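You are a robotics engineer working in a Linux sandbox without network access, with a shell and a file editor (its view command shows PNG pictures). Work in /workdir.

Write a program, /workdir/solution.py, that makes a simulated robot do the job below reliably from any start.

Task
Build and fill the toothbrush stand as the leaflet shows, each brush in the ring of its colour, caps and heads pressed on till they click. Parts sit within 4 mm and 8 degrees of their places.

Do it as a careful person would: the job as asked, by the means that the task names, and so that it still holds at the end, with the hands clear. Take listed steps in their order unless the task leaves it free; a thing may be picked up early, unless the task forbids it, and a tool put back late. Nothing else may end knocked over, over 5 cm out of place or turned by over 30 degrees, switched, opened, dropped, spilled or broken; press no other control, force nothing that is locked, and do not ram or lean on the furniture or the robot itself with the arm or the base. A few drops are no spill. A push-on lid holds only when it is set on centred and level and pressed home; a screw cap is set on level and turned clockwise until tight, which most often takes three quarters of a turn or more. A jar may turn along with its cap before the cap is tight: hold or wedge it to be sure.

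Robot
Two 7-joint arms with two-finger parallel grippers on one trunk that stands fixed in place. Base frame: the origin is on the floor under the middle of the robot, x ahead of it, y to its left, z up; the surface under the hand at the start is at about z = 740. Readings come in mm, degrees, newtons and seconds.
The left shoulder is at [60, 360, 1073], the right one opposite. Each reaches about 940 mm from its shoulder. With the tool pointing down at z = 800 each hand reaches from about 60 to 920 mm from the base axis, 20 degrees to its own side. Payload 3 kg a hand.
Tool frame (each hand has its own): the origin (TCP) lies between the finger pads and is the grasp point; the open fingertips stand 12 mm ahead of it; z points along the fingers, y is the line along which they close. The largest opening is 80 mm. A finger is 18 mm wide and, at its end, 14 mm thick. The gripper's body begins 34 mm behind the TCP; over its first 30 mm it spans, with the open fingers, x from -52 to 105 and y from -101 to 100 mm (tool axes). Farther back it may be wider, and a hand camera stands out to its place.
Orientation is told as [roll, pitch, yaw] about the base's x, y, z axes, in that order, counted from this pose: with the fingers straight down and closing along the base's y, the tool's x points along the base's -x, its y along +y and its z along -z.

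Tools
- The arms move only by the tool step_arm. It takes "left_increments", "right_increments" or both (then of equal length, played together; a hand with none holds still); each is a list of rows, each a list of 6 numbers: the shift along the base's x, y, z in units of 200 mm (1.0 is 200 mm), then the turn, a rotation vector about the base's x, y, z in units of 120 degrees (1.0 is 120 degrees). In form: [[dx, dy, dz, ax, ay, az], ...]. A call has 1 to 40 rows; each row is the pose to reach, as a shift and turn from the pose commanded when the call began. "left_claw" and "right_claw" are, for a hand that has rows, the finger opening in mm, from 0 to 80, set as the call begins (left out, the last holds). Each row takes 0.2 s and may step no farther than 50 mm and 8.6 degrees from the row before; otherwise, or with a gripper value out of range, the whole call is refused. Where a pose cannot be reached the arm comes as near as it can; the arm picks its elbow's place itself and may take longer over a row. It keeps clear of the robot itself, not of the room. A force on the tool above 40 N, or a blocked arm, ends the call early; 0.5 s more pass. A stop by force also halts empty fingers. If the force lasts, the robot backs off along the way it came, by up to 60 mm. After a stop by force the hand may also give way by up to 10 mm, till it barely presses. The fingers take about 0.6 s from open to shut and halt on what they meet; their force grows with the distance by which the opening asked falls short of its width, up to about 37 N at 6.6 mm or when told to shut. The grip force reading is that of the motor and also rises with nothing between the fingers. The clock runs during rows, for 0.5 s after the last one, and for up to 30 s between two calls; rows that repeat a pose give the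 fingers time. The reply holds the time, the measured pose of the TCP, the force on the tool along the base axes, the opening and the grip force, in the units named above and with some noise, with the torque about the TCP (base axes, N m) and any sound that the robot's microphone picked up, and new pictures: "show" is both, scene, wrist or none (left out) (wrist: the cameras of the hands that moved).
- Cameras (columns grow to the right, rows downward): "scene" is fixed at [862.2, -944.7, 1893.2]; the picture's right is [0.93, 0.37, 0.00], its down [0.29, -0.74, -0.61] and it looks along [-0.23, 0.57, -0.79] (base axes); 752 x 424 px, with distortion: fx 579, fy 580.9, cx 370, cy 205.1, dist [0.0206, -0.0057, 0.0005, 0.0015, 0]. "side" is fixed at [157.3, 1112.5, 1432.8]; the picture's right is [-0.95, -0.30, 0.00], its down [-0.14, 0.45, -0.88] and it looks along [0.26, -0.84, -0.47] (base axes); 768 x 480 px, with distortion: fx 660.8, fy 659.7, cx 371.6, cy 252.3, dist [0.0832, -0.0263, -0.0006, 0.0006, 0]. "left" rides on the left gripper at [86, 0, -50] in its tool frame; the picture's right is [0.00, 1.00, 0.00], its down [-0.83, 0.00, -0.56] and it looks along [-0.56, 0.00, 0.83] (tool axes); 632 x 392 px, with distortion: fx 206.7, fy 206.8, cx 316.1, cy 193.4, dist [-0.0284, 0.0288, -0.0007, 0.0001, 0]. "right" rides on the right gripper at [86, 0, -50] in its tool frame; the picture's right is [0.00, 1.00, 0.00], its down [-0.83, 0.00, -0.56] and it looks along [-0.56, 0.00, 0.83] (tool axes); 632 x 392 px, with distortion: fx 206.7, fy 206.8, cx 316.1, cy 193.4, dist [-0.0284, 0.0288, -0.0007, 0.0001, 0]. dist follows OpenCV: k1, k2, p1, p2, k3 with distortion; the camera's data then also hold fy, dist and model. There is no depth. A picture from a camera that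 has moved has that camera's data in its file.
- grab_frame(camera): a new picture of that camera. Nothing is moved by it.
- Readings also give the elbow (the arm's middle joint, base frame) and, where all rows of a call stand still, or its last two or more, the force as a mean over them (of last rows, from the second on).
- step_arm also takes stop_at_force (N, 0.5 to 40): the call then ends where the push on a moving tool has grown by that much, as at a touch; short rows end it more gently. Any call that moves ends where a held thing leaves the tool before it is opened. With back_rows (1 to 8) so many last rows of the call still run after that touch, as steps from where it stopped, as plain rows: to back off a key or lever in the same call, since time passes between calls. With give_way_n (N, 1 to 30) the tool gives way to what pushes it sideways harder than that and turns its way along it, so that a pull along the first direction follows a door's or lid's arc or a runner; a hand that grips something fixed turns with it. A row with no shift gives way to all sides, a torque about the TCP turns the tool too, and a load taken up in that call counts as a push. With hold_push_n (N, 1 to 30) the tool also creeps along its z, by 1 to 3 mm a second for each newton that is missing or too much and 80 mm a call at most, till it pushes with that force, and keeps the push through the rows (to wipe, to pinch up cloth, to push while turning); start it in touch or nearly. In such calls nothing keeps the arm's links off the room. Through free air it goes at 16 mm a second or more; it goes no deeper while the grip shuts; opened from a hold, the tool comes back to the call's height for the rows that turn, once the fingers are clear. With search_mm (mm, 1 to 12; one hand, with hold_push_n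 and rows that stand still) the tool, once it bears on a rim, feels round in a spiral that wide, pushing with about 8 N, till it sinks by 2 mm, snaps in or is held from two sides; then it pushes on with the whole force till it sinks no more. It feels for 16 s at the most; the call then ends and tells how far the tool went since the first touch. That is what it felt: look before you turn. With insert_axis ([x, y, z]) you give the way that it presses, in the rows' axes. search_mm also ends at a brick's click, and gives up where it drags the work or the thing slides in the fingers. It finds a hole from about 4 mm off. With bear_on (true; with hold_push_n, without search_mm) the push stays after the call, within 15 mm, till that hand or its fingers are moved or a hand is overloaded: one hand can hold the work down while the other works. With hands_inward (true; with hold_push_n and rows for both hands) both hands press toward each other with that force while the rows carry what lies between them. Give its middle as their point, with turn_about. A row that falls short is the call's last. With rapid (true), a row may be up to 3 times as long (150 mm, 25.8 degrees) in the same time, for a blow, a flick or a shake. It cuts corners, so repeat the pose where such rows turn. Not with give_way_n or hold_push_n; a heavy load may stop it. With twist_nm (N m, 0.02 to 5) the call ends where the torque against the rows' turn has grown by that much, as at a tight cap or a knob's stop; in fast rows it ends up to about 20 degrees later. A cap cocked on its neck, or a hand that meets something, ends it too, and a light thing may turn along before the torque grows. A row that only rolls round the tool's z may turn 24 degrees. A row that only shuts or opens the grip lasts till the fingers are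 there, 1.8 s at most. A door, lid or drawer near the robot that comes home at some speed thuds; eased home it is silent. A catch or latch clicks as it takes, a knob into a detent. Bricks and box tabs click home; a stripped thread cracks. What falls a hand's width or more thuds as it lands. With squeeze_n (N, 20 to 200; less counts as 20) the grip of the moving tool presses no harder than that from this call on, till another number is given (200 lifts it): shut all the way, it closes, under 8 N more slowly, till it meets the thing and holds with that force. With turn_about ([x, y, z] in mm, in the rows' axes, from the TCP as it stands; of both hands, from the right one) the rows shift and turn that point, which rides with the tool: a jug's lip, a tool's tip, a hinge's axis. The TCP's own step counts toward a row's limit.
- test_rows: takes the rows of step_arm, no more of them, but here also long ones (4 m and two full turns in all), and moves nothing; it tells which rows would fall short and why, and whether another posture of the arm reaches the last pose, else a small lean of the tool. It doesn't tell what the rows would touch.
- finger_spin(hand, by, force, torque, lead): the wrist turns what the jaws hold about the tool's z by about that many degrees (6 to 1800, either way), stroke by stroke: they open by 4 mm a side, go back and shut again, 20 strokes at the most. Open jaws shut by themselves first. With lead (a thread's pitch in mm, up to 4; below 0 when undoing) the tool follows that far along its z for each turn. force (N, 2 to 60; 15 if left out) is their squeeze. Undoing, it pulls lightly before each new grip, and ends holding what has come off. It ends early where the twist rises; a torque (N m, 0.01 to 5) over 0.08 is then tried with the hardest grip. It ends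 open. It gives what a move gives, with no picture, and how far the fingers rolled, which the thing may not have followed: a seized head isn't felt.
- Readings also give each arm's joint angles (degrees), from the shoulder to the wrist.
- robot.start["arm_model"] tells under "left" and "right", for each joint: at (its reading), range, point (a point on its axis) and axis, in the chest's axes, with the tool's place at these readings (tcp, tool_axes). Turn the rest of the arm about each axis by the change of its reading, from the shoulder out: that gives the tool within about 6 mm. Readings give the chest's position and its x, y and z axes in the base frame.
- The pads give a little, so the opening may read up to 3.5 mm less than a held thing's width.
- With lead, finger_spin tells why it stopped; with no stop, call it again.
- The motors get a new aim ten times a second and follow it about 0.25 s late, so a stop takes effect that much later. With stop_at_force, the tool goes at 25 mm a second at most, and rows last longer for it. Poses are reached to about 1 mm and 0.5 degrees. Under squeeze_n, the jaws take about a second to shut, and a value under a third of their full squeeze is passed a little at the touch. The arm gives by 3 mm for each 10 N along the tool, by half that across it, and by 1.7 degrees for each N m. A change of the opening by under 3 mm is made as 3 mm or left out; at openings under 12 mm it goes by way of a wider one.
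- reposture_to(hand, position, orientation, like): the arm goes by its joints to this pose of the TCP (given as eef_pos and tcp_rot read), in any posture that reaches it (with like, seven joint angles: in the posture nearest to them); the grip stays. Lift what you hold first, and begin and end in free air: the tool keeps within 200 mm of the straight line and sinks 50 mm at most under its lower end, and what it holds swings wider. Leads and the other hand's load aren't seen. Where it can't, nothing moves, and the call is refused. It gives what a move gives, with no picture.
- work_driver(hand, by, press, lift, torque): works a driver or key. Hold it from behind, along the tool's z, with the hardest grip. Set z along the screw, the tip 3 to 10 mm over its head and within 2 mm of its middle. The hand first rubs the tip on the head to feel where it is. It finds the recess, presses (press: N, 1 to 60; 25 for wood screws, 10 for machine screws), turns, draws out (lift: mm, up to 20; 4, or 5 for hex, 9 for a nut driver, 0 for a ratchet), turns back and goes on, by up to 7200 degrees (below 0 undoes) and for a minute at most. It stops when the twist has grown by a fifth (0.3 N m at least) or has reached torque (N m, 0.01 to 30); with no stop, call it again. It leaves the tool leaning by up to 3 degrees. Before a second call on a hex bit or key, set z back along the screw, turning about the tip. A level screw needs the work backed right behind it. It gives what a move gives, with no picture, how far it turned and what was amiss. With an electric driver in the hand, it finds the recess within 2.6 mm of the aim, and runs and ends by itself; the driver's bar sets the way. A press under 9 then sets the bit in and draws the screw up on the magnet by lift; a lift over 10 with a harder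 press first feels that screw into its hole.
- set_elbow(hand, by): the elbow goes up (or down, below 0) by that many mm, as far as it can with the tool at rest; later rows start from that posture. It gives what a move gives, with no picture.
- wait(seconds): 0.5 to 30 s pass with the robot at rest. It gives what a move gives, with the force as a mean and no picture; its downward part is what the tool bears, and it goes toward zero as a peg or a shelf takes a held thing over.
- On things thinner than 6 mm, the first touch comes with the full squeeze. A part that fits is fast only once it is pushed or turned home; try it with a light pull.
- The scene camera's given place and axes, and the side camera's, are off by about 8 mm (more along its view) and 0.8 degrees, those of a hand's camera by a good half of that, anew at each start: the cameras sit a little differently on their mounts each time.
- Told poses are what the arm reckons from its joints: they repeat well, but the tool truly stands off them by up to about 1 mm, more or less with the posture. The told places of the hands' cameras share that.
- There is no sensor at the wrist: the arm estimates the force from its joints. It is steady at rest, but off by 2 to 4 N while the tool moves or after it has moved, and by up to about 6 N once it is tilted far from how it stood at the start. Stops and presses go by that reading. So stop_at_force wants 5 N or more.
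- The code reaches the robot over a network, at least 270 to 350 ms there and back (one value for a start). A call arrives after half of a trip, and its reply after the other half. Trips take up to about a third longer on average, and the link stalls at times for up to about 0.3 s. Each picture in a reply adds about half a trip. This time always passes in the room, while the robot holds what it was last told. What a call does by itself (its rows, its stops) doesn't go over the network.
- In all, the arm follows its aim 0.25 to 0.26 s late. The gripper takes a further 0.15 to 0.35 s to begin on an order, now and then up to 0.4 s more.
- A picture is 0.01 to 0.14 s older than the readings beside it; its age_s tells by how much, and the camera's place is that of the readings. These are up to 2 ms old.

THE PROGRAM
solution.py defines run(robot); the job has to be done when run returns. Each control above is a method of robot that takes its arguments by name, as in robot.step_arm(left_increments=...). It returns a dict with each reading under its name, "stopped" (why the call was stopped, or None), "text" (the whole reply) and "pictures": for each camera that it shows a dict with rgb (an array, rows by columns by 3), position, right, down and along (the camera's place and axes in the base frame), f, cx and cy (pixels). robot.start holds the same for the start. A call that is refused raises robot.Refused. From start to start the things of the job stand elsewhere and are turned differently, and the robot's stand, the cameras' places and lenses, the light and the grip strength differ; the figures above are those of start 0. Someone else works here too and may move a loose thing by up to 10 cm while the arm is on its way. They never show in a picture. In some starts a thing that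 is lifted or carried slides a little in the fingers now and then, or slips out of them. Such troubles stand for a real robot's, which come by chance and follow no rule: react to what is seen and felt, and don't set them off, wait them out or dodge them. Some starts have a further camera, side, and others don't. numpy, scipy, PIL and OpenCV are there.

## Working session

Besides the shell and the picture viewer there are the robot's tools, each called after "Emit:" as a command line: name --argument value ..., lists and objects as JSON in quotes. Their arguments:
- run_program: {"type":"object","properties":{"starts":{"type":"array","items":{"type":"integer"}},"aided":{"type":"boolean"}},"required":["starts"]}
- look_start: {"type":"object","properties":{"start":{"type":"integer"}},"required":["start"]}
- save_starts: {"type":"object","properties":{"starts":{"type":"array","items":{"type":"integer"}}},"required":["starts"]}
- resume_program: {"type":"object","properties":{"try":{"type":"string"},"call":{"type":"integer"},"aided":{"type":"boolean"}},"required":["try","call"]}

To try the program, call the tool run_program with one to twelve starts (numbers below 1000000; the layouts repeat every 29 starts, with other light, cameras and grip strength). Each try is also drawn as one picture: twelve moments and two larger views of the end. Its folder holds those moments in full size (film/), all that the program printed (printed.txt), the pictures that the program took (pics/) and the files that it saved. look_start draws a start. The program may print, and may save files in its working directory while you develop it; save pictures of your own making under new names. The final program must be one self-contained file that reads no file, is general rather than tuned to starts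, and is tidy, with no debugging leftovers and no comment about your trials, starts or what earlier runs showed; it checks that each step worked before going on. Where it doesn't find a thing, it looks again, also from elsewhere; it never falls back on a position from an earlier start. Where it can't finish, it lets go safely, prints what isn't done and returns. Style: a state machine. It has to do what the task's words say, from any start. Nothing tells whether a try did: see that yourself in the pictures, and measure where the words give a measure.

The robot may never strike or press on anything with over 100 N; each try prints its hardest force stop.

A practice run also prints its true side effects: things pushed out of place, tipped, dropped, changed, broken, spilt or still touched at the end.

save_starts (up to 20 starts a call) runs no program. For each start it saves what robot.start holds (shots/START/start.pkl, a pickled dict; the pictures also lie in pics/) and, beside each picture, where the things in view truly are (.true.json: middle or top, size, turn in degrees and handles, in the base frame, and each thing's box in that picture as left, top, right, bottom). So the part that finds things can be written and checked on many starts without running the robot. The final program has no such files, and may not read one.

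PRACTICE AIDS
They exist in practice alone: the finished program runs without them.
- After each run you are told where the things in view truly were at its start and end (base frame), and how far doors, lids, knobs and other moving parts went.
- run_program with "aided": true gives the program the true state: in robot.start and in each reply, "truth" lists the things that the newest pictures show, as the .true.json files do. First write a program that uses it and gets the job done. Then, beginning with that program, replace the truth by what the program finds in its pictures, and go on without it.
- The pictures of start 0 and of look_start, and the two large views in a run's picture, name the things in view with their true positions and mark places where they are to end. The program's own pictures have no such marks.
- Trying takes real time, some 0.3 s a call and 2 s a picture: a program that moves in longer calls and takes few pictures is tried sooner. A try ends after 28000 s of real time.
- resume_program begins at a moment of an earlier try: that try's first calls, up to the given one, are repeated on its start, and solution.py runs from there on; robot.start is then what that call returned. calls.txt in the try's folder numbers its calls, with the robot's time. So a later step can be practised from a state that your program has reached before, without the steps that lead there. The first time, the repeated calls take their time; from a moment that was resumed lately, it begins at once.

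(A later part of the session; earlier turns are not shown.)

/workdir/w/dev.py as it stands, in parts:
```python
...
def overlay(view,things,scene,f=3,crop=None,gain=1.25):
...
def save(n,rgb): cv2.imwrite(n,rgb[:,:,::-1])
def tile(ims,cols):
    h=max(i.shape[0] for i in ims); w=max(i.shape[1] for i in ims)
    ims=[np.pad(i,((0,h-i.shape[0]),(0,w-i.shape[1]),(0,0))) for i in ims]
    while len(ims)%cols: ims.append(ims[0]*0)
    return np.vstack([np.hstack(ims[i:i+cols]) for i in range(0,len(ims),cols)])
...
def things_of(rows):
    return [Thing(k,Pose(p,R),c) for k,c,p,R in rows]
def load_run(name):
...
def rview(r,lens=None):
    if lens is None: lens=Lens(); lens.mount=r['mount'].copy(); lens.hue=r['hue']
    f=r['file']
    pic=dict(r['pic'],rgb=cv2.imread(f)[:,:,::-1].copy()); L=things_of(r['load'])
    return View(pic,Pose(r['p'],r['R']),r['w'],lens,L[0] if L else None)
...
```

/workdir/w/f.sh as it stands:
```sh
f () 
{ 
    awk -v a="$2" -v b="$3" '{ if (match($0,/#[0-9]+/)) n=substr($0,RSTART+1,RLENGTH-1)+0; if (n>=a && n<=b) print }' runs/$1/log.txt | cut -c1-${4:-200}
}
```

```bash
cd /workdir; ls runs/020_start152; . w/f.sh; f 020_start152 30 140 230
```

```text
calls.txt
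film
film.png
log.txt
pics
printed.txt
solution.py
states
views.pkl
   #31 t109 r n17 [ 782.3 -195.9  822.5] h-34/0 e[ 0.2  0.2 -0.4] 0.2 F[1.9, -0.8, 1.5] w65.0 q3:-12    LOOK
  fit base v1 d(tool)[-0.37, 0.54, -0.2] r[-0.   0.   0.1] -> [808.6 -96.7 740.2] y-84.1 l0.0 q0.93/397 c0.99
   #32 t113 r n17 [ 782.4 -196.1  773.2] h-34/0 e[-0.3 -0.2  0.1] 0.2 F[1.1, -0.9, 1.5] w65.0 q3:-11 {'stop_at_force': 10}   
   #33 t115 r n2 [ 782.5 -196.1  773.4] h-34/0 e[0.1 0.  0.2] 0.4 F[0.2, -1.1, 2.0] w46.0 q3:-11    
   #34 t120 r n17 [ 745.  -208.7  773.2] h-35/0 e[ 1.   0.5 -0.2] 0.9 F[4.5, 0.8, -1.2] w45.8 q3:-11 {'stop_at_force': 20}   
   #35 t122 r n2 [ 744.8 -208.6  773.2] h-35/0 e[-0.2  0.1  0. ] 0.1 F[1.7, -0.1, -1.2] w64.8 q3:-11    
   #36 t124 r n2 [ 743.8 -209.2  833.2] h-34/0 e[-1.  -0.6  0. ] 1.2 F[0.9, -1.5, -0.9] w64.8 q3:-12    
== next_step #36 None 
== find #36 None base [808.6 -96.7 740.2] y-84.1 l0.0
   #38 t127 r n9 [713.4  -8.  949.3] h-40/12 e[ 0.3  0.4 -0.5] 0.4 F[0.6, -0.7, -0.4] w79.6 q3:-18    LOOK
   #40 t131 r n14 [ 713.1 -183.7  950.2] h40/12 e[ 0.  -0.5  0.4] 0.4 F[1.8, -2.1, 0.5] w79.6 q3:3    LOOK
   #42 t137 r n24 [830.4 -91.  993.3] h-160/20 e[0.1 0.1 0.5] 0.2 F[0.5, -2.4, -0.9] w79.6 q3:27    LOOK
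  search base 0.99 [ 769.8 -109.   740.2] y-83.4 l0.0 0.7s
== next_step #42 None 
== plan #42 ('board', 'white', -122) 
   #43 t144 r n22 [ 617.6 -566.7 1041.6] h31/5 e[ 0.2  0.2 -0.6] 0.5 F[0.6, -1.9, 1.8] w79.6 q3:-8    
   #44 t147 r n10 [ 539.4 -740.6 1060. ] h-30/0 e[-0.6 -0.6  0. ] 0.3 F[1.4, -0.2, 0.5] w79.6 q3:-20    
== approach #45 ('board', 'white', -122) board left cost 5.3 spin 180 end [795.6  16.7 748. ] tilt 14>14
   #46 t152 l n20 [662.1 191.9 899.7] h-95/14 e[ 0.6 -0.2  0.5] 0.4 F[-0.8, 0.9, 0.6] w64.0 q3:3    LOOK
  fit board v1 d(tool)[-0.15, 0.67, 0.03] r[ 0.  0. -0.] -> [662.1 191.9 745. ] y84.5 l0.0 q0.91/87 c0.82
   #47 t154 l n3 [661.7 192.  846.7] h-95/14 e[-0.4  0.1 -0.5] 0.3 F[1.4, 0.6, -1.1] w64.0 q3:4    LOOK
  fit board v2 d(tool)[-0.18, 0.12, 0.01] r[0. 0. 0.] -> [662.2 191.7 745. ] y84.5 l0.0 q0.94/174 c0.83
== grasp #47 ('board', 'white', -122) 
   #48 t155 l n1 [662.4 191.5 843. ] h-96/14 e[ 0.2 -0.2  0.3] 0.3 F[0.9, 1.8, -0.8] w64.0 q3:4    
   #49 t159 l n13 [662.8 191.8 799.7] h-96/14 e[0.6 0.1 0.5] 0.4 F[1.6, 1.1, -0.9] w64.0 q3:5 {'stop_at_force': 10}   
   #50 t160 l n1 [662.6 191.7 799.4] h-96/14 e[-0.2 -0.1 -0.3] 0.0 F[1.9, 0.8, -1.2] w64.0 q3:5    LOOK
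  fit board v1 d(tool)[-0.05, 0.16, -0.02] r[ 0. -0.  0.] -> [662.4 191.7 745. ] y84.5 l0.0 q0.58/49 c0.78
  fit board v3 d(tool)[0.03, -0.13, -0.02] r[0. 0. 0.] -> [662.3 191.7 745. ] y84.4 l0.0 q0.88/221 c0.81
   #51 t163 l n2 [662.7 191.7 799.5] h-96/14 e[0.1 0.  0.1] 0.0 F[1.8, 1.0, -1.3] w43.2 q3:5    LOOK
  fit board v1 d(tool)[-0.0, 0.91, 0.0] r[ 0.  -0.  -0.1] -> [663.2 191.6 745. ] y84.5 l0.0 q0.45/27 c0.74
== carry #51 ('board', 'white', -122) 
   #52 t166 l n13 [794.9  17.  852.6] h-83/15 e[-0.2  0.3  0.1] 0.4 F[1.1, 1.8, -0.7] w43.2 q3:0    LOOK
== align #52 ('board', 'white', -122) 
  fit base v1 d(tool)[-0.82, 0.19, -0.19] r[-0.   0.  -0.1] -> [ 770.1 -109.7  740.4] y-83.3 l0.0 q0.97/300 c0.90
   #53 t168 l n2 [795.3  15.7 836.5] h-84/14 e[ 0.2 -0.3 -0.4] 0.5 F[-1.5, 1.5, 0.3] w43.2 q3:0    LOOK
  fit base v2 d(tool)[-0.12, -0.0, -0.04] r[0.  0.  0.1] -> [ 770.1 -109.9  740.5] y-83.4 l0.0 q0.98/545 c0.94
   #54 t170 l n2 [795.1  16.  821.9] h-83/14 e[-0.3  0.1 -0.1] 0.5 F[0.1, 0.0, -1.1] w43.2 q3:0    LOOK
  fit base v3 d(tool)[0.03, 0.04, 0.12] r[0. 0. 0.] -> [ 770.1 -109.9  740.3] y-83.4 l0.1 q0.97/771 c0.96
== insert #54 ('board', 'white', -122) target [795.9  15.9 748.5] y96.6 l0.1
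   #55 t173 l n6 [795.6  15.6 815. ] h-84/14 e[ 0.2 -0.2  0.1] 0.2 F[1.9, 0.1, -1.1] w43.2 q3:0    
== lower #55 ('board', 'white', -122) height 12.1 err(tool) [ -0.    0.2 -12.1] heard False
   #56 t177 l n16 [795.9  15.7 802.3] h-84/14 e[0.3 0.1 6.4] 0.0 F[0.5, 0.6, 0.9] w43.2 q3:0 {'stop_at_force': 8}  15 (left hand): the force on the tool changed by as much as  
== release #56 ('board', 'white', -122) height -0.6 err(tool) [0.  0.5 0.6] heard False
   #57 t179 l n2 [795.9  15.7 802.2] h-84/14 e[ 0.   0.  -0.1] 0.1 F[0.4, 0.6, 0.5] w64.2 q3:0    
== verify #57 ('board', 'white', -122) 
   #58 t181 l n5 [795.4  16.1 848.6] h-84/14 e[-0.5  0.4 -0.1] 0.1 F[-0.3, 1.1, 0.7] w64.2 q3:0    LOOK
   #59 t183 l n4 [795.8  16.  892.4] h-84/14 e[-0.1  0.3 -0.3] 0.1 F[0.5, 1.9, -1.6] w64.2 q3:1    LOOK
  fit base v2 d(tool)[0.29, 0.07, 0.16] r[ 0.  0. -0.] -> [ 770.2 -109.6  740.1] y-83.4 l0.1 q0.97/1076 c0.96
  fit board v2 d(tool)[0.61, 0.7, 0.11] r[-0.1  0.2  0.2] -> [796.6  16.8 748.1] y96.4 l0.4 q0.84/150 c0.98
== next_step #59 ('board', 'white', -122) 
== plan #59 ('board', 'white', 122) 
== approach #60 ('board', 'white', 122) board left cost 7.7 spin None end [560. -90. 747.] tilt 0>0
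   #61 t188 l n9 [667.1 251.4 897.6] h-96/0 e[-0.2 -0.4  0.2] 0.4 F[0.6, 0.0, 1.3] w64.2 q3:-6    LOOK
  fit board v1 d(tool)[-1.1, 0.72, -0.02] r[ 0.  0. -0.] -> [667.9 250.7 745. ] y84.5 l0.0 q0.92/87 c0.99
   #62 t189 l n3 [668.7 250.8 845.2] h-96/0 e[ 0.8  0.1 -0.2] 0.3 F[0.8, 0.1, 0.0] w64.2 q3:-6    LOOK
  fit board v2 d(tool)[0.14, 0.04, -0.04] r[ 0.  0. -0.] -> [667.9 250.8 745. ] y84.5 l0.0 q0.93/174 c0.95
== grasp #62 ('board', 'white', 122) 
   #63 t191 l n1 [666.7 250.6 841.5] h-95/0 e[-1.2 -0.2  0.3] 0.4 F[1.9, 0.0, 0.0] w64.2 q3:-6    
   #64 t194 l n13 [668.4 250.9 797.5] h-96/0 e[0.5 0.1 0.1] 0.4 F[0.8, 0.1, 1.1] w64.2 q3:-4 {'stop_at_force': 10}   
   #65 t195 l n1 [668.4 250.8 797.6] h-96/0 e[ 0.  -0.1  0.1] 0.0 F[0.7, 0.2, 1.0] w64.2 q3:-4    LOOK
  fit board v1 d(tool)[0.29, 0.4, -0.06] r[ 0. -0. -0.] -> [668.3 251.1 745.1] y84.5 l0.0 q0.85/80 c0.89
  fit board v3 d(tool)[-0.31, -0.13, -0.03] r[ 0.  0. -0.] -> [668.2 250.8 745. ] y84.6 l0.0 q0.92/254 c0.93
   #66 t198 l n2 [668.4 250.9 797.5] h-96/0 e[ 0.   0.1 -0.1] 0.0 F[0.8, 0.0, 1.1] w43.6 q3:-4    LOOK
  fit board v1 d(tool)[0.01, 0.88, 0.0] r[ 0. -0.  0.] -> [669.1 250.7 745. ] y84.5 l0.0 q0.74/58 c0.87
== carry #66 ('board', 'white', 122) 
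   #67 t204 l n23 [559.6 -90.2 839.2] h-60/0 e[ 0.3  0.  -0.3] 0.2 F[0.1, 0.2, -1.2] w43.6 q3:-5    LOOK
   #68 t205 l n1 [558.8 -90.3 814. ] h-60/0 e[-0.5 -0.1  0.5] 0.3 F[1.3, -0.6, -0.8] w43.6 q3:-6    
== lower #68 ('board', 'white', 122) height 14.5 err(tool) [  0.2  -0.3 -14.5] heard False
   #69 t210 l n23 [559.5 -90.8 792.6] h-60/0 e[ 0.7 -0.5  6.1] 0.3 F[1.7, -0.1, 0.1] w43.6 q3:-5 {'stop_at_force': 8}  22 (left hand): the force on the tool changed by as much as  
== release #69 ('board', 'white', 122) height -6.9 err(tool) [-0.6 -0.2  6.9] heard False
   #70 t212 l n2 [558.6 -90.2 792.6] h-60/0 e[-0.9  0.6  0. ] 0.0 F[1.2, -0.9, 0.8] w63.6 q3:-5    
== verify #70 ('board', 'white', 122) 
   #71 t214 l n5 [559.  -90.4 845.8] h-60/0 e[ 0.4 -0.2  0.4] 0.0 F[1.1, 0.8, -0.6] w63.6 q3:-6    LOOK
   #72 t216 l n4 [558.8 -90.6 889.6] h-60/0 e[ 0.2 -0.4  0.2] 0.0 F[0.6, -0.6, -2.5] w63.6 q3:-6    LOOK
  fit board v2 d(tool)[0.05, -0.19, 0.0] r[0. 0. 0.] -> [559.8 -90.1 740. ] y120.0 l0.0 q0.91/182 c0.97
== next_step #72 ('board', 'white', 122) 
== plan #72 ('board', 'white', 122) 
   #73 t222 l n21 [ 539.8  740.8 1059.6] h30/0 e[-0.2  0.8 -0.4] 0.4 F[0.7, -0.7, -0.9] w63.6 q3:-48    
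== approach #75 ('board', 'white', 122) board right cost 1.5 spin 180 end [ 823.9 -226.2  748. ] tilt 0>0
   #76 t228 r n18 [559.7 -89.9 892.4] h-60/0 e[-0.1  0.2 -0. ] 0.3 F[1.3, -2.3, 1.3] w63.6 q3:9    LOOK
  fit board v1 d(tool)[0.35, 0.15, 0.01] r[-0. -0. -0.] -> [559.8 -89.7 740. ] y120.0 l0.0 q0.85/91 c0.87
   #77 t230 r n3 [559.7 -89.3 840.8] h-60/0 e[-0.1  0.4  0.4] 0.4 F[0.5, -0.9, 1.1] w63.6 q3:8    LOOK
  fit board v2 d(tool)[-0.14, 0.09, 0.01] r[ 0. -0. -0.] -> [559.9 -89.8 740. ] y120.0 l0.0 q0.89/182 c0.91
== grasp #77 ('board', 'white', 122) 
   #78 t231 r n1 [560.1 -89.8 836. ] h-60/0 e[ 0.2 -0.  -0.8] 0.3 F[1.8, -0.9, 0.6] w63.6 q3:8    
   #79 t235 r n13 [559.8 -89.9 792.4] h-60/0 e[-0.1 -0.1  0. ] 0.4 F[0.8, -0.6, 0.3] w63.6 q3:6 {'stop_at_force': 10}   
   #80 t236 r n1 [559.8 -89.8 792.6] h-60/0 e[0.  0.1 0.2] 0.0 F[0.8, -0.7, 0.4] w63.6 q3:6    LOOK
  fit board v1 d(tool)[-0.41, -0.12, 0.04] r[-0. -0. -0.] -> [560.  -90.2 740. ] y120.0 l0.0 q0.85/74 c0.89
  fit board v3 d(tool)[0.29, 0.03, 0.06] r[-0. -0. -0.] -> [559.9 -89.9 739.9] y120.1 l0.0 q0.89/259 c0.92
   #81 t238 r n2 [559.7 -89.9 792.5] h-60/0 e[-0.1 -0.1 -0.1] 0.0 F[0.7, -0.6, 0.4] w43.2 q3:6    LOOK
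  fit board v1 d(tool)[-0.02, 0.53, -0.0] r[-0.  -0.  -0.2] -> [560.4 -89.7 739.9] y120.2 l0.0 q0.80/52 c0.92
== carry #81 ('board', 'white', 122) 
   #82 t243 r n16 [ 823.4 -226.1  850.7] h-84/0 e[0.2 0.1 0.1] 0.4 F[0.4, -1.3, 0.6] w43.2 q3:-1    LOOK
== align #82 ('board', 'white', 122) 
  fit base v1 d(tool)[0.2, 0.17, 0.03] r[0. 0. 0.] -> [ 770.3 -109.4  740. ] y-83.5 l0.0 q0.95/285 c1.00
   #83 t244 r n2 [ 823.1 -226.7  834.6] h-84/0 e[-0.2 -0.7  0.1] 0.3 F[0.5, -1.0, 0.1] w43.2 q3:-1    LOOK
  SHIFT [ 0.  -0.   3.4] r[0. 0. 0.]
== carry #83 ('board', 'white', 122) 
   #84 t247 r n4 [ 823.  -225.4  854. ] h-84/0 e[-0.3  0.6  0. ] 0.3 F[0.1, -2.0, -0.2] w43.2 q3:-1    LOOK
== align #84 ('board', 'white', 122) 
  fit base v1 d(tool)[-0.3, 0.08, 0.03] r[0. 0. 0.] -> [ 770.4 -109.7  739.9] y-83.5 l0.0 q0.97/288 c1.00
   #85 t248 r n2 [ 823.9 -226.1  837.7] h-84/1 e[ 0.5  0.2 -0.2] 0.5 F[-0.2, -1.8, -0.3] w43.2 q3:-1    LOOK
  fit base v2 d(tool)[0.07, -0.11, 0.05] r[ 0.  0. -0.] -> [ 770.3 -109.6  739.9] y-83.5 l0.0 q0.97/557 c0.99
   #86 t251 r n2 [ 823.1 -226.7  822.9] h-84/0 e[-0.2 -0.5  0.1] 0.4 F[0.0, 0.1, -0.8] w43.2 q3:-1    LOOK
  fit base v3 d(tool)[-0.02, -0.02, -0.05] r[0. 0. 0.] -> [ 770.3 -109.6  739.9] y-83.5 l0.0 q0.97/805 c1.00
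== insert #86 ('board', 'white', 122) target [ 823.9 -226.3  747.9] y96.5 l0.0
   #87 t254 r n6 [ 823.5 -226.   815.9] h-84/0 e[0.2 0.3 0. ] 0.4 F[1.2, -1.8, -0.3] w43.2 q3:-1    
   #88 t256 r n6 [ 823.5 -226.   816.3] h-84/1 e[-0.   0.1  0.4] 0.4 F[1.1, -0.6, 0.6] w43.2 q3:-2    
== lower #88 ('board', 'white', 122) height 12.4 err(tool) [ -0.1   0.1 -12.4] heard False
   #89 t260 r n17 [ 823.9 -226.1  803.9] h-84/1 e[ 0.4 -0.1  7. ] 0.1 F[0.6, -0.8, 0.2] w43.2 q3:-2 {'stop_at_force': 8}  17 (right hand): the force on the tool changed by as much as 
== release #89 ('board', 'white', 122) height 0.0 err(tool) [-0.2  0.6 -0. ] heard False
   #90 t262 r n2 [ 823.9 -226.   803.8] h-84/1 e[ 0.   0.1 -0.1] 0.1 F[0.6, -0.6, -0.1] w64.2 q3:-2    
== verify #90 ('board', 'white', 122) 
   #91 t263 r n4 [ 823.5 -226.   846.3] h-84/1 e[-0.4  0.  -0.1] 0.1 F[0.5, -0.7, 0.1] w64.2 q3:-2    LOOK
   #92 t265 r n4 [ 823.8 -226.3  890.4] h-84/1 e[-0.1 -0.3  0. ] 0.1 F[-0.6, -2.4, 0.2] w64.2 q3:-2    LOOK
  fit base v2 d(tool)[0.27, 0.16, -0.23] r[0. 0. 0.] -> [ 770.4 -109.3  740.2] y-83.5 l0.0 q0.96/498 c0.99
  fit board v2 d(tool)[0.03, 0.17, -0.25] r[-0.1 -0.5  0.3] -> [ 824.2 -226.   748.3] y96.3 l0.5 q0.77/174 c0.86
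== next_step #92 ('board', 'white', 122) 
== plan #92 ('shelf', 'white', 0) 
   #93 t274 r n16 [ 539.8 -739.8 1060.2] h-30/0 e[-0.2  0.2  0.2] 0.3 F[-1.2, -0.4, 0.3] w64.2 q3:-11    
== approach #94 ('shelf', 'white', 0) shelf left cost 31.2 spin 0 end [ 810.6 -104.5  806. ] tilt 25>25
   #95 t279 l n19 [872.5 316.1 843.6] h-89/25 e[ 0.5 -0.2  0.1] 0.2 F[0.4, 2.0, -1.2] w55.6 q3:18    LOOK
  fit shelf v1 d(tool)[-0.88, 0.24, 0.03] r[ 0. -0.  0.] -> [870.4 285.6 757.3] y-93.5 l0.0 q0.95/454 c0.97
   #96 t281 l n3 [872.  315.7 792.2] h-89/25 e[-0.2  0.2  0.3] 0.1 F[0.1, 0.7, -0.3] w55.6 q3:18    LOOK
  fit shelf v2 d(tool)[0.02, 0.09, -0.61] r[0. 0. 0.] -> [870.3 285.8 757.6] y-93.5 l0.1 q0.95/906 c0.97
== grasp #96 ('shelf', 'white', 0) 
   #97 t282 l n1 [872.1 315.5 787.9] h-89/25 e[-0.1 -0.2 -0.3] 0.1 F[1.4, -0.6, -1.5] w55.6 q3:18    
   #98 t284 l n5 [872.2 315.6 772.5] h-88/25 e[ 0.  -0.1  0.4] 0.4 F[-0.7, 1.1, -0.3] w55.6 q3:18 {'stop_at_force': 10}   
   #99 t285 l n1 [872.1 315.6 772.4] h-88/25 e[-0.1  0.  -0.1] 0.0 F[-0.7, 1.1, -0.3] w55.6 q3:18    LOOK
  fit shelf v1 d(tool)[-0.12, 0.06, -0.47] r[0.  0.1 0. ] -> [870.3 285.9 757.5] y-93.5 l0.1 q0.90/454 c0.96
  fit shelf v3 d(tool)[-0.2, 0.15, -0.51] r[-0.   0.1  0. ] -> [870.3 285.9 757.6] y-93.5 l0.1 q0.94/1361 c0.97
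   #100 t288 l n2 [872.1 315.7 773.4] h-88/24 e[0.  0.1 1. ] 0.1 F[0.6, 0.9, 2.2] w43.6 q3:18    LOOK
  fit shelf v1 d(tool)[-0.16, 3.24, 0.06] r[-0.4  0.1 -1.6] -> [873.5 285.8 758.2] y-91.9 l0.3 q0.62/441 c0.94
== carry #100 ('shelf', 'white', 0) 
   #101 t294 l n23 [805.2 -75.1 880.1] h-80/24 e[ 0.4  0.  -1.2] 0.3 F[-0.7, 1.2, -1.4] w43.6 q3:9    LOOK
== align #101 ('shelf', 'white', 0) 
  fit base v1 d(tool)[-0.45, -0.57, -0.52] r[ 0. -0.  0.] -> [ 769.8 -109.7  740.5] y-83.5 l0.0 q0.70/187 c0.48
   #102 t295 l n2 [803.8 -75.3 865.9] h-80/24 e[-0.4  0.2  0.1] 0.2 F[-0.9, 0.2, -1.5] w43.6 q3:9    LOOK
  fit base v2 d(tool)[0.08, 0.44, -0.31] r[ 0.  0. -0.] -> [ 770.1 -109.5  740.9] y-83.5 l0.0 q0.73/381 c0.56
   #103 t298 l n2 [804.7 -75.8 850.9] h-80/25 e[ 0.1 -0.5 -0.2] 0.4 F[-2.2, -0.6, -0.8] w43.6 q3:9    LOOK
  fit base v3 d(tool)[0.1, -0.01, 0.02] r[-0.  0. -0.] -> [ 770.1 -109.4  740.8] y-83.5 l0.0 q0.75/613 c0.62
== insert #103 ('shelf', 'white', 0) target [ 810.3 -104.5  806.8] y-83.6 l0.0
   #104 t302 l n6 [804.7 -75.  843.8] h-80/24 e[ 0.2  0.2 -0.3] 0.2 F[0.4, -0.3, -1.0] w43.6 q3:9    
== lower #104 ('shelf', 'white', 0) height 21.7 err(tool) [  0.2   0.2 -21.7] heard False
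   #105 t307 l n24 [805.2 -74.9 831. ] h-80/24 e[ 0.5  0.1 15.9] 0.1 F[-0.1, 2.4, -0.7] w43.6 q3:9 {'stop_at_force': 8}  17 (left hand): the force on the tool changed by as much as  
   #106 t310 l n15 [805.5 -75.3 831. ] h-80/24 e[ 0.3 -0.4 17.9] 0.1 F[-0.6, 1.6, -0.9] w43.6 q3:9 {'stop_at_force': 15}  12 (left hand): the force on the tool changed by as much as  
== missed #106 ('shelf', 'white', 0) height 8.9 err(tool) [-0.3  1.  -8.9] heard False
   #107 t312 l n5 [804.2 -74.7 881.5] h-80/24 e[-1.3  0.6 -0.6] 0.1 F[0.8, 1.4, -1.7] w43.2 q3:9    LOOK
== align #107 ('shelf', 'white', 0) 
  fit base v1 d(tool)[-0.1, -0.13, 0.18] r[0. 0. 0.] -> [ 770.  -109.5  740.6] y-83.5 l0.0 q0.94/171 c0.98
   #108 t313 l n2 [805.4 -75.4 865.9] h-80/24 e[ 0.9 -0.1  0. ] 0.3 F[-1.6, 1.9, -0.4] w43.2 q3:10    LOOK
  SHIFT [-1.3 -0.4 -1.3] r[-0.  -4.3  0.8]
== carry #108 ('shelf', 'white', 0) 
   #109 t317 l n6 [803.5 -75.4 882.9] h-80/21 e[-0.9 -0.2  0. ] 0.4 F[-0.9, -1.8, -0.9] w43.2 q3:6    LOOK
== align #109 ('shelf', 'white', 0) 
  fit base v1 d(tool)[-0.07, -0.1, 0.18] r[0. 0. 0.] -> [ 770.  -109.7  740.5] y-83.5 l0.0 q0.87/280 c0.85
   #110 t319 l n2 [804.7 -74.5 866.6] h-80/21 e[ 0.3  0.8 -0.1] 0.1 F[0.3, 0.0, -1.4] w43.2 q3:7    LOOK
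  fit base v2 d(tool)[0.07, -0.05, 0.11] r[-0.  0. -0.] -> [ 770.  -109.6  740.3] y-83.5 l0.0 q0.90/561 c0.87
   #111 t322 l n2 [804.4 -75.8 851.7] h-80/21 e[ 0.  -0.5  0.1] 0.1 F[0.4, -1.0, -0.4] w43.2 q3:7    LOOK
  fit base v3 d(tool)[0.11, 0.03, -0.12] r[ 0. -0.  0.] -> [ 770.  -109.5  740.4] y-83.5 l0.0 q0.90/823 c0.87
== insert #111 ('shelf', 'white', 0) target [ 810.1 -104.6  806.4] y-83.6 l0.0
   #112 t326 l n6 [804.8 -75.1 845. ] h-80/21 e[0.5 0.  0.3] 0.1 F[-0.6, 0.5, -0.9] w43.2 q3:7    
   #113 t328 l n6 [804.2 -74.8 844.3] h-80/21 e[-0.4  0.3 -0.4] 0.1 F[-2.5, 0.6, 1.0] w43.2 q3:7    
== lower #113 ('shelf', 'white', 0) height 21.7 err(tool) [  0.3  -0.1 -21.7] heard False
   #114 t330 l n24 [804.5 -75.5 843.5] h-80/21 e[ 0.3 -0.7 27.9] 0.3 F[-1.8, 0.8, 2.6] w43.2 q3:7 {'stop_at_force': 8}  7 (left hand): the force on the tool changed by as much as w 
== missed #114 ('shelf', 'white', 0) height 20.8 err(tool) [ -0.4   0.1 -20.8] heard False
   #115 t348 l n3 [802.5 -77.3 843.9] h-78/21 e[-2.  -1.8  0.4] 2.5 F[-1.3, -1.2, 5.0] w43.2 q3:6 {'hold_push_n': 10, 'search_mm': 3, 'insert_axis': [0, 0, -1]}   
   #116 t350 l n4 [801.5 -76.8 876.6] h-78/21 e[-1.   0.5 -6.1] 0.5 F[-0.6, -0.5, -0.8] w43.2 q3:6    LOOK
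== align #116 ('shelf', 'white', 0) 
  fit base v1 d(tool)[-0.19, -0.1, -0.17] r[ 0. -0.  0.] -> [ 769.8 -109.7  740.6] y-83.5 l0.0 q0.91/272 c0.75
   #117 t351 l n2 [804.6 -74.8 867.5] h-80/21 e[0.4 0.5 0.6] 0.5 F[-1.2, 0.9, -1.6] w43.2 q3:7    LOOK
  fit base v2 d(tool)[-0.06, 0.02, 0.13] r[-0. -0. -0.] -> [ 769.9 -109.7  740.5] y-83.5 l0.0 q0.91/552 c0.84
   #118 t354 l n2 [804.3 -76.1 851.6] h-80/21 e[ 0.  -0.7 -0.2] 0.4 F[-0.7, 1.5, -0.3] w43.2 q3:7    LOOK
  fit base v3 d(tool)[0.03, 0.04, -0.08] r[-0. -0. -0.] -> [ 769.9 -109.7  740.6] y-83.4 l0.0 q0.92/813 c0.85
== insert #118 ('shelf', 'white', 0) target [ 810.1 -104.8  806.6] y-83.6 l0.0
   #119 t359 l n6 [804.1 -75.2 845.1] h-80/21 e[-0.2  0.1  0.3] 0.1 F[-0.4, 0.7, -2.0] w43.2 q3:7    
== lower #119 ('shelf', 'white', 0) height 22.3 err(tool) [  0.1  -0.2 -22.3] heard False
   #120 t361 l n25 [804.2 -75.3 843.4] h-80/21 e[ 0.1 -0.1 27.6] 0.1 F[-0.5, 0.7, -1.2] w43.2 q3:7 {'stop_at_force': 8}  7 (left hand): the force on the tool changed by as much as w 
== missed #120 ('shelf', 'white', 0) height 20.6 err(tool) [  0.   -0.1 -20.6] heard False
   #121 t362 l n4 [803.8 -75.1 882.5] h-80/21 e[-0.4  0.2 -0.3] 0.1 F[0.2, 4.3, -1.4] w43.2 q3:8    LOOK
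== align #121 ('shelf', 'white', 0) 
  fit base v1 d(tool)[0.09, -0.09, 0.08] r[ 0. -0.  0.] -> [ 769.8 -109.6  740.5] y-83.5 l0.0 q0.88/278 c0.83
   #122 t364 l n2 [804.9 -75.  866.4] h-80/21 e[ 0.7  0.3 -0.3] 0.1 F[-2.7, 0.1, -0.6] w43.2 q3:8    LOOK
  fit base v2 d(tool)[0.01, 0.09, -0.01] r[ 0.  0. -0.] -> [ 769.9 -109.6  740.5] y-83.5 l0.0 q0.90/557 c0.86
   #123 t367 l n2 [803.2 -75.2 852. ] h-80/21 e[-1.1  0.1  0.3] 0.1 F[0.1, 1.0, 0.3] w43.2 q3:8    LOOK
  fit base v3 d(tool)[0.06, 0.03, -0.04] r[-0.  0. -0.] -> [ 769.9 -109.5  740.5] y-83.4 l0.0 q0.91/820 c0.87
== insert #123 ('shelf', 'white', 0) target [ 810.1 -104.6  806.5] y-83.6 l0.0
   #124 t372 l n6 [804.7 -74.9 844.9] h-81/21 e[0.4 0.2 0.1] 0.4 F[-0.6, 3.1, -0.7] w43.2 q3:7    
   #125 t374 l n6 [804.7 -75.4 844.3] h-80/21 e[ 0.3 -0.4 -0.5] 0.3 F[-2.4, 0.7, 0.6] w43.2 q3:8    
   #126 t376 l n6 [805.  -75.3 845.3] h-80/21 e[ 0.5 -0.   0.5] 0.2 F[0.8, 2.7, -0.8] w43.2 q3:8    
   #127 t378 l n6 [804.  -75.5 844.4] h-80/21 e[-0.6 -0.3 -0.4] 0.2 F[-0.7, 2.0, -1.2] w43.2 q3:8    
== lower #127 ('shelf', 'white', 0) height 21.6 err(tool) [ -0.3  -0.4 -21.6] heard False
   #128 t380 l n24 [804.5 -75.6 843.2] h-80/21 e[ 0.5 -0.1 27.4] 0.3 F[1.0, 1.9, 1.0] w43.2 q3:8 {'stop_at_force': 8}  8 (left hand): the force on the tool changed by as much as w 
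== missed #128 ('shelf', 'white', 0) height 20.5 err(tool) [ -0.5   0.  -20.5] heard False
   #129 t399 l n3 [801.9 -77.  833.1] h-79/20 e[ -2.6  -1.4 -10.1] 1.4 F[-2.0, 1.1, 6.9] w43.2 q3:7 {'hold_push_n': 10, 'search_mm': 3, 'insert_axis': [0, 0, -1]}   
== lower #129 ('shelf', 'white', 0) height 10.2 err(tool) [ -1.3  -2.2 -10.2] heard False
   #130 t401 l n15 [802.9 -76.9 833.2] h-80/20 e[ 1.   0.1 17.3] 0.4 F[0.1, -0.4, 1.2] w43.2 q3:8 {'stop_at_force': 8}  8 (left hand): the force on the tool changed by as much as w 
   #131 t405 l n17 [802.8 -77.  833.2] h-80/20 e[-0.1 -0.1 19.3] 0.1 F[-0.6, 1.6, 0.9] w43.2 q3:8 {'stop_at_force': 15}  12 (left hand): the force on the tool changed by as much as  
== missed #131 ('shelf', 'white', 0) height 10.3 err(tool) [ -1.5  -1.5 -10.3] heard False
== set_down #131 ('shelf', 'white', 0) 
   #132 t406 l n4 [801.9 -77.  881.5] h-80/20 e[-0.9  0.  -1.4] 0.1 F[-0.8, 0.6, -2.0] w43.2 q3:8    
== give_up #132 ('shelf', 'white', 0) 
== set_down #132 ('shelf', 'white', 0) 
   #133 t408 l n1 [801.8 -77.  883.8] h-80/20 e[-0.1  0.   0.8] 0.1 F[0.1, 2.3, -0.7] w43.2 q3:8    
== give_up #133 ('shelf', 'white', 0) 
   #134 t411 l n33 [802.4 -76.9 842.9] h-80/21 e[ 0.6  0.1 90.8] 0.5 F[0.1, 0.6, 1.8] w43.2 q3:8 {'stop_at_force': 8}  13 (left hand): the force on the tool changed by as much as  
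   #135 t413 l n2 [802.5 -76.8 842.9] h-79/21 e[0.1 0.1 0. ] 0.7 F[0.7, 0.3, 1.2] w56.0 q3:8    
   #136 t414 l n3 [801.9 -76.8 963. ] h-79/21 e[-0.6  0.   0.1] 0.0 F[-1.7, 0.1, -0.1] w56.0 q3:9    
== finish #136 ('shelf', 'white', 0) 
   #137 t420 l n21 [ 540.4  740.  1059.3] h30/0 e[ 0.4  0.  -0.7] 0.3 F[-0.5, -1.1, -1.1] w56.0 q3:-28    
```

View /workdir/runs/020_start152/film.png

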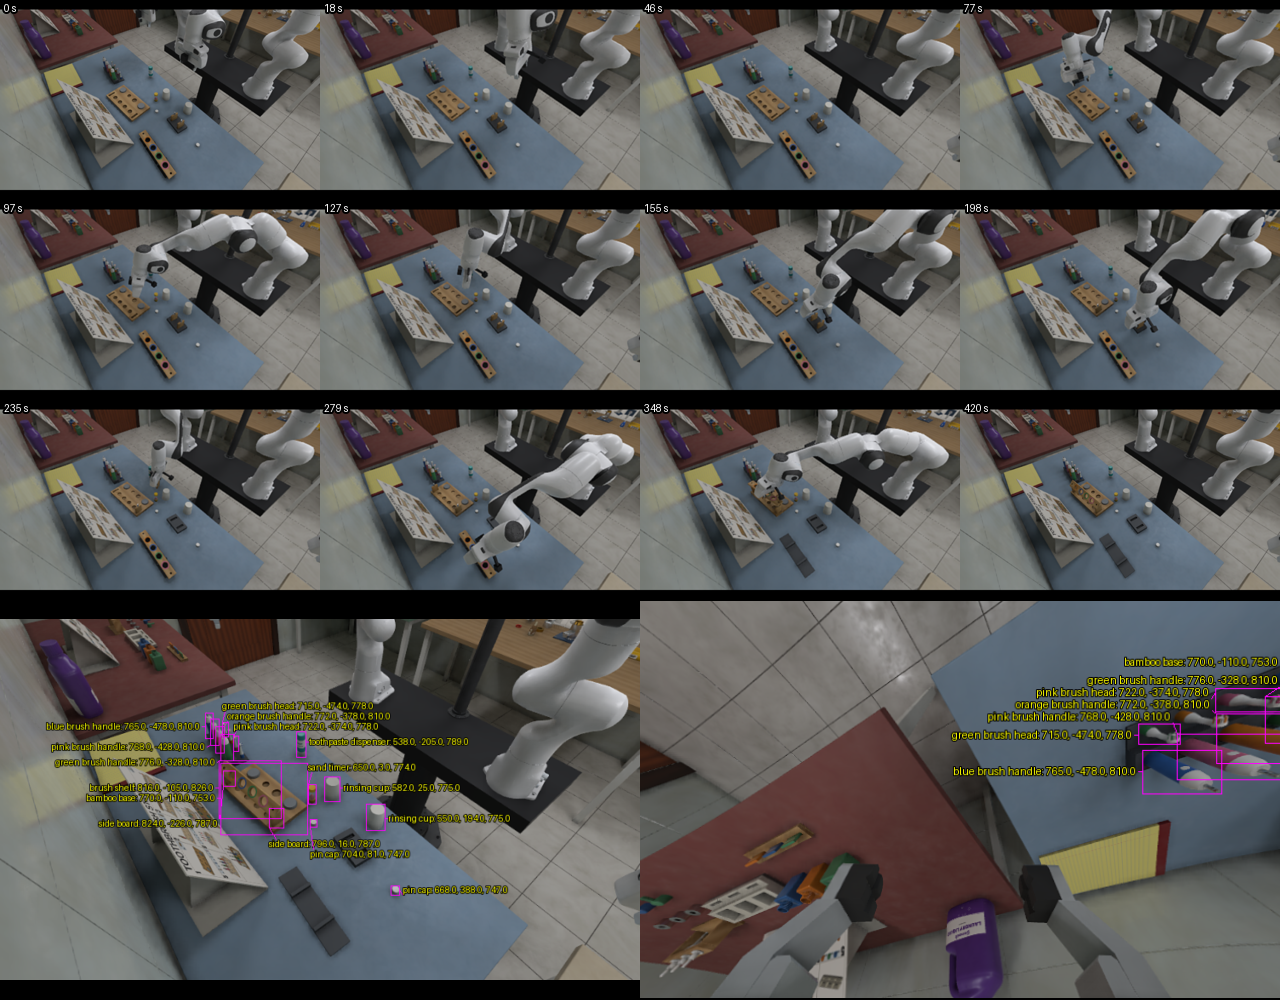

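```bash
cd /workdir/w; cat > s5.py <<'E'
from dev import *
R=load_run(sys.argv[1]); ims=[]
for n in map(int,sys.argv[2].split(',')):
    r=R[n]; v=rview(r); S=things_of(r['scene']); ks=sys.argv[3].split(',') if len(sys.argv)>3 else []
    im=overlay(v,[t for t in S+v.load if t.kind in ks],S,2,(116,0,516,392),1.4); cv2.putText(im,f"{n}",(4,20),0,.7,(255,255,0),2); ims.append(im)
save('a.png',tile(ims,2))
E
python3 s5.py 020_start152 99,100,103,108 shelf,board
```

```text
(no output)
```

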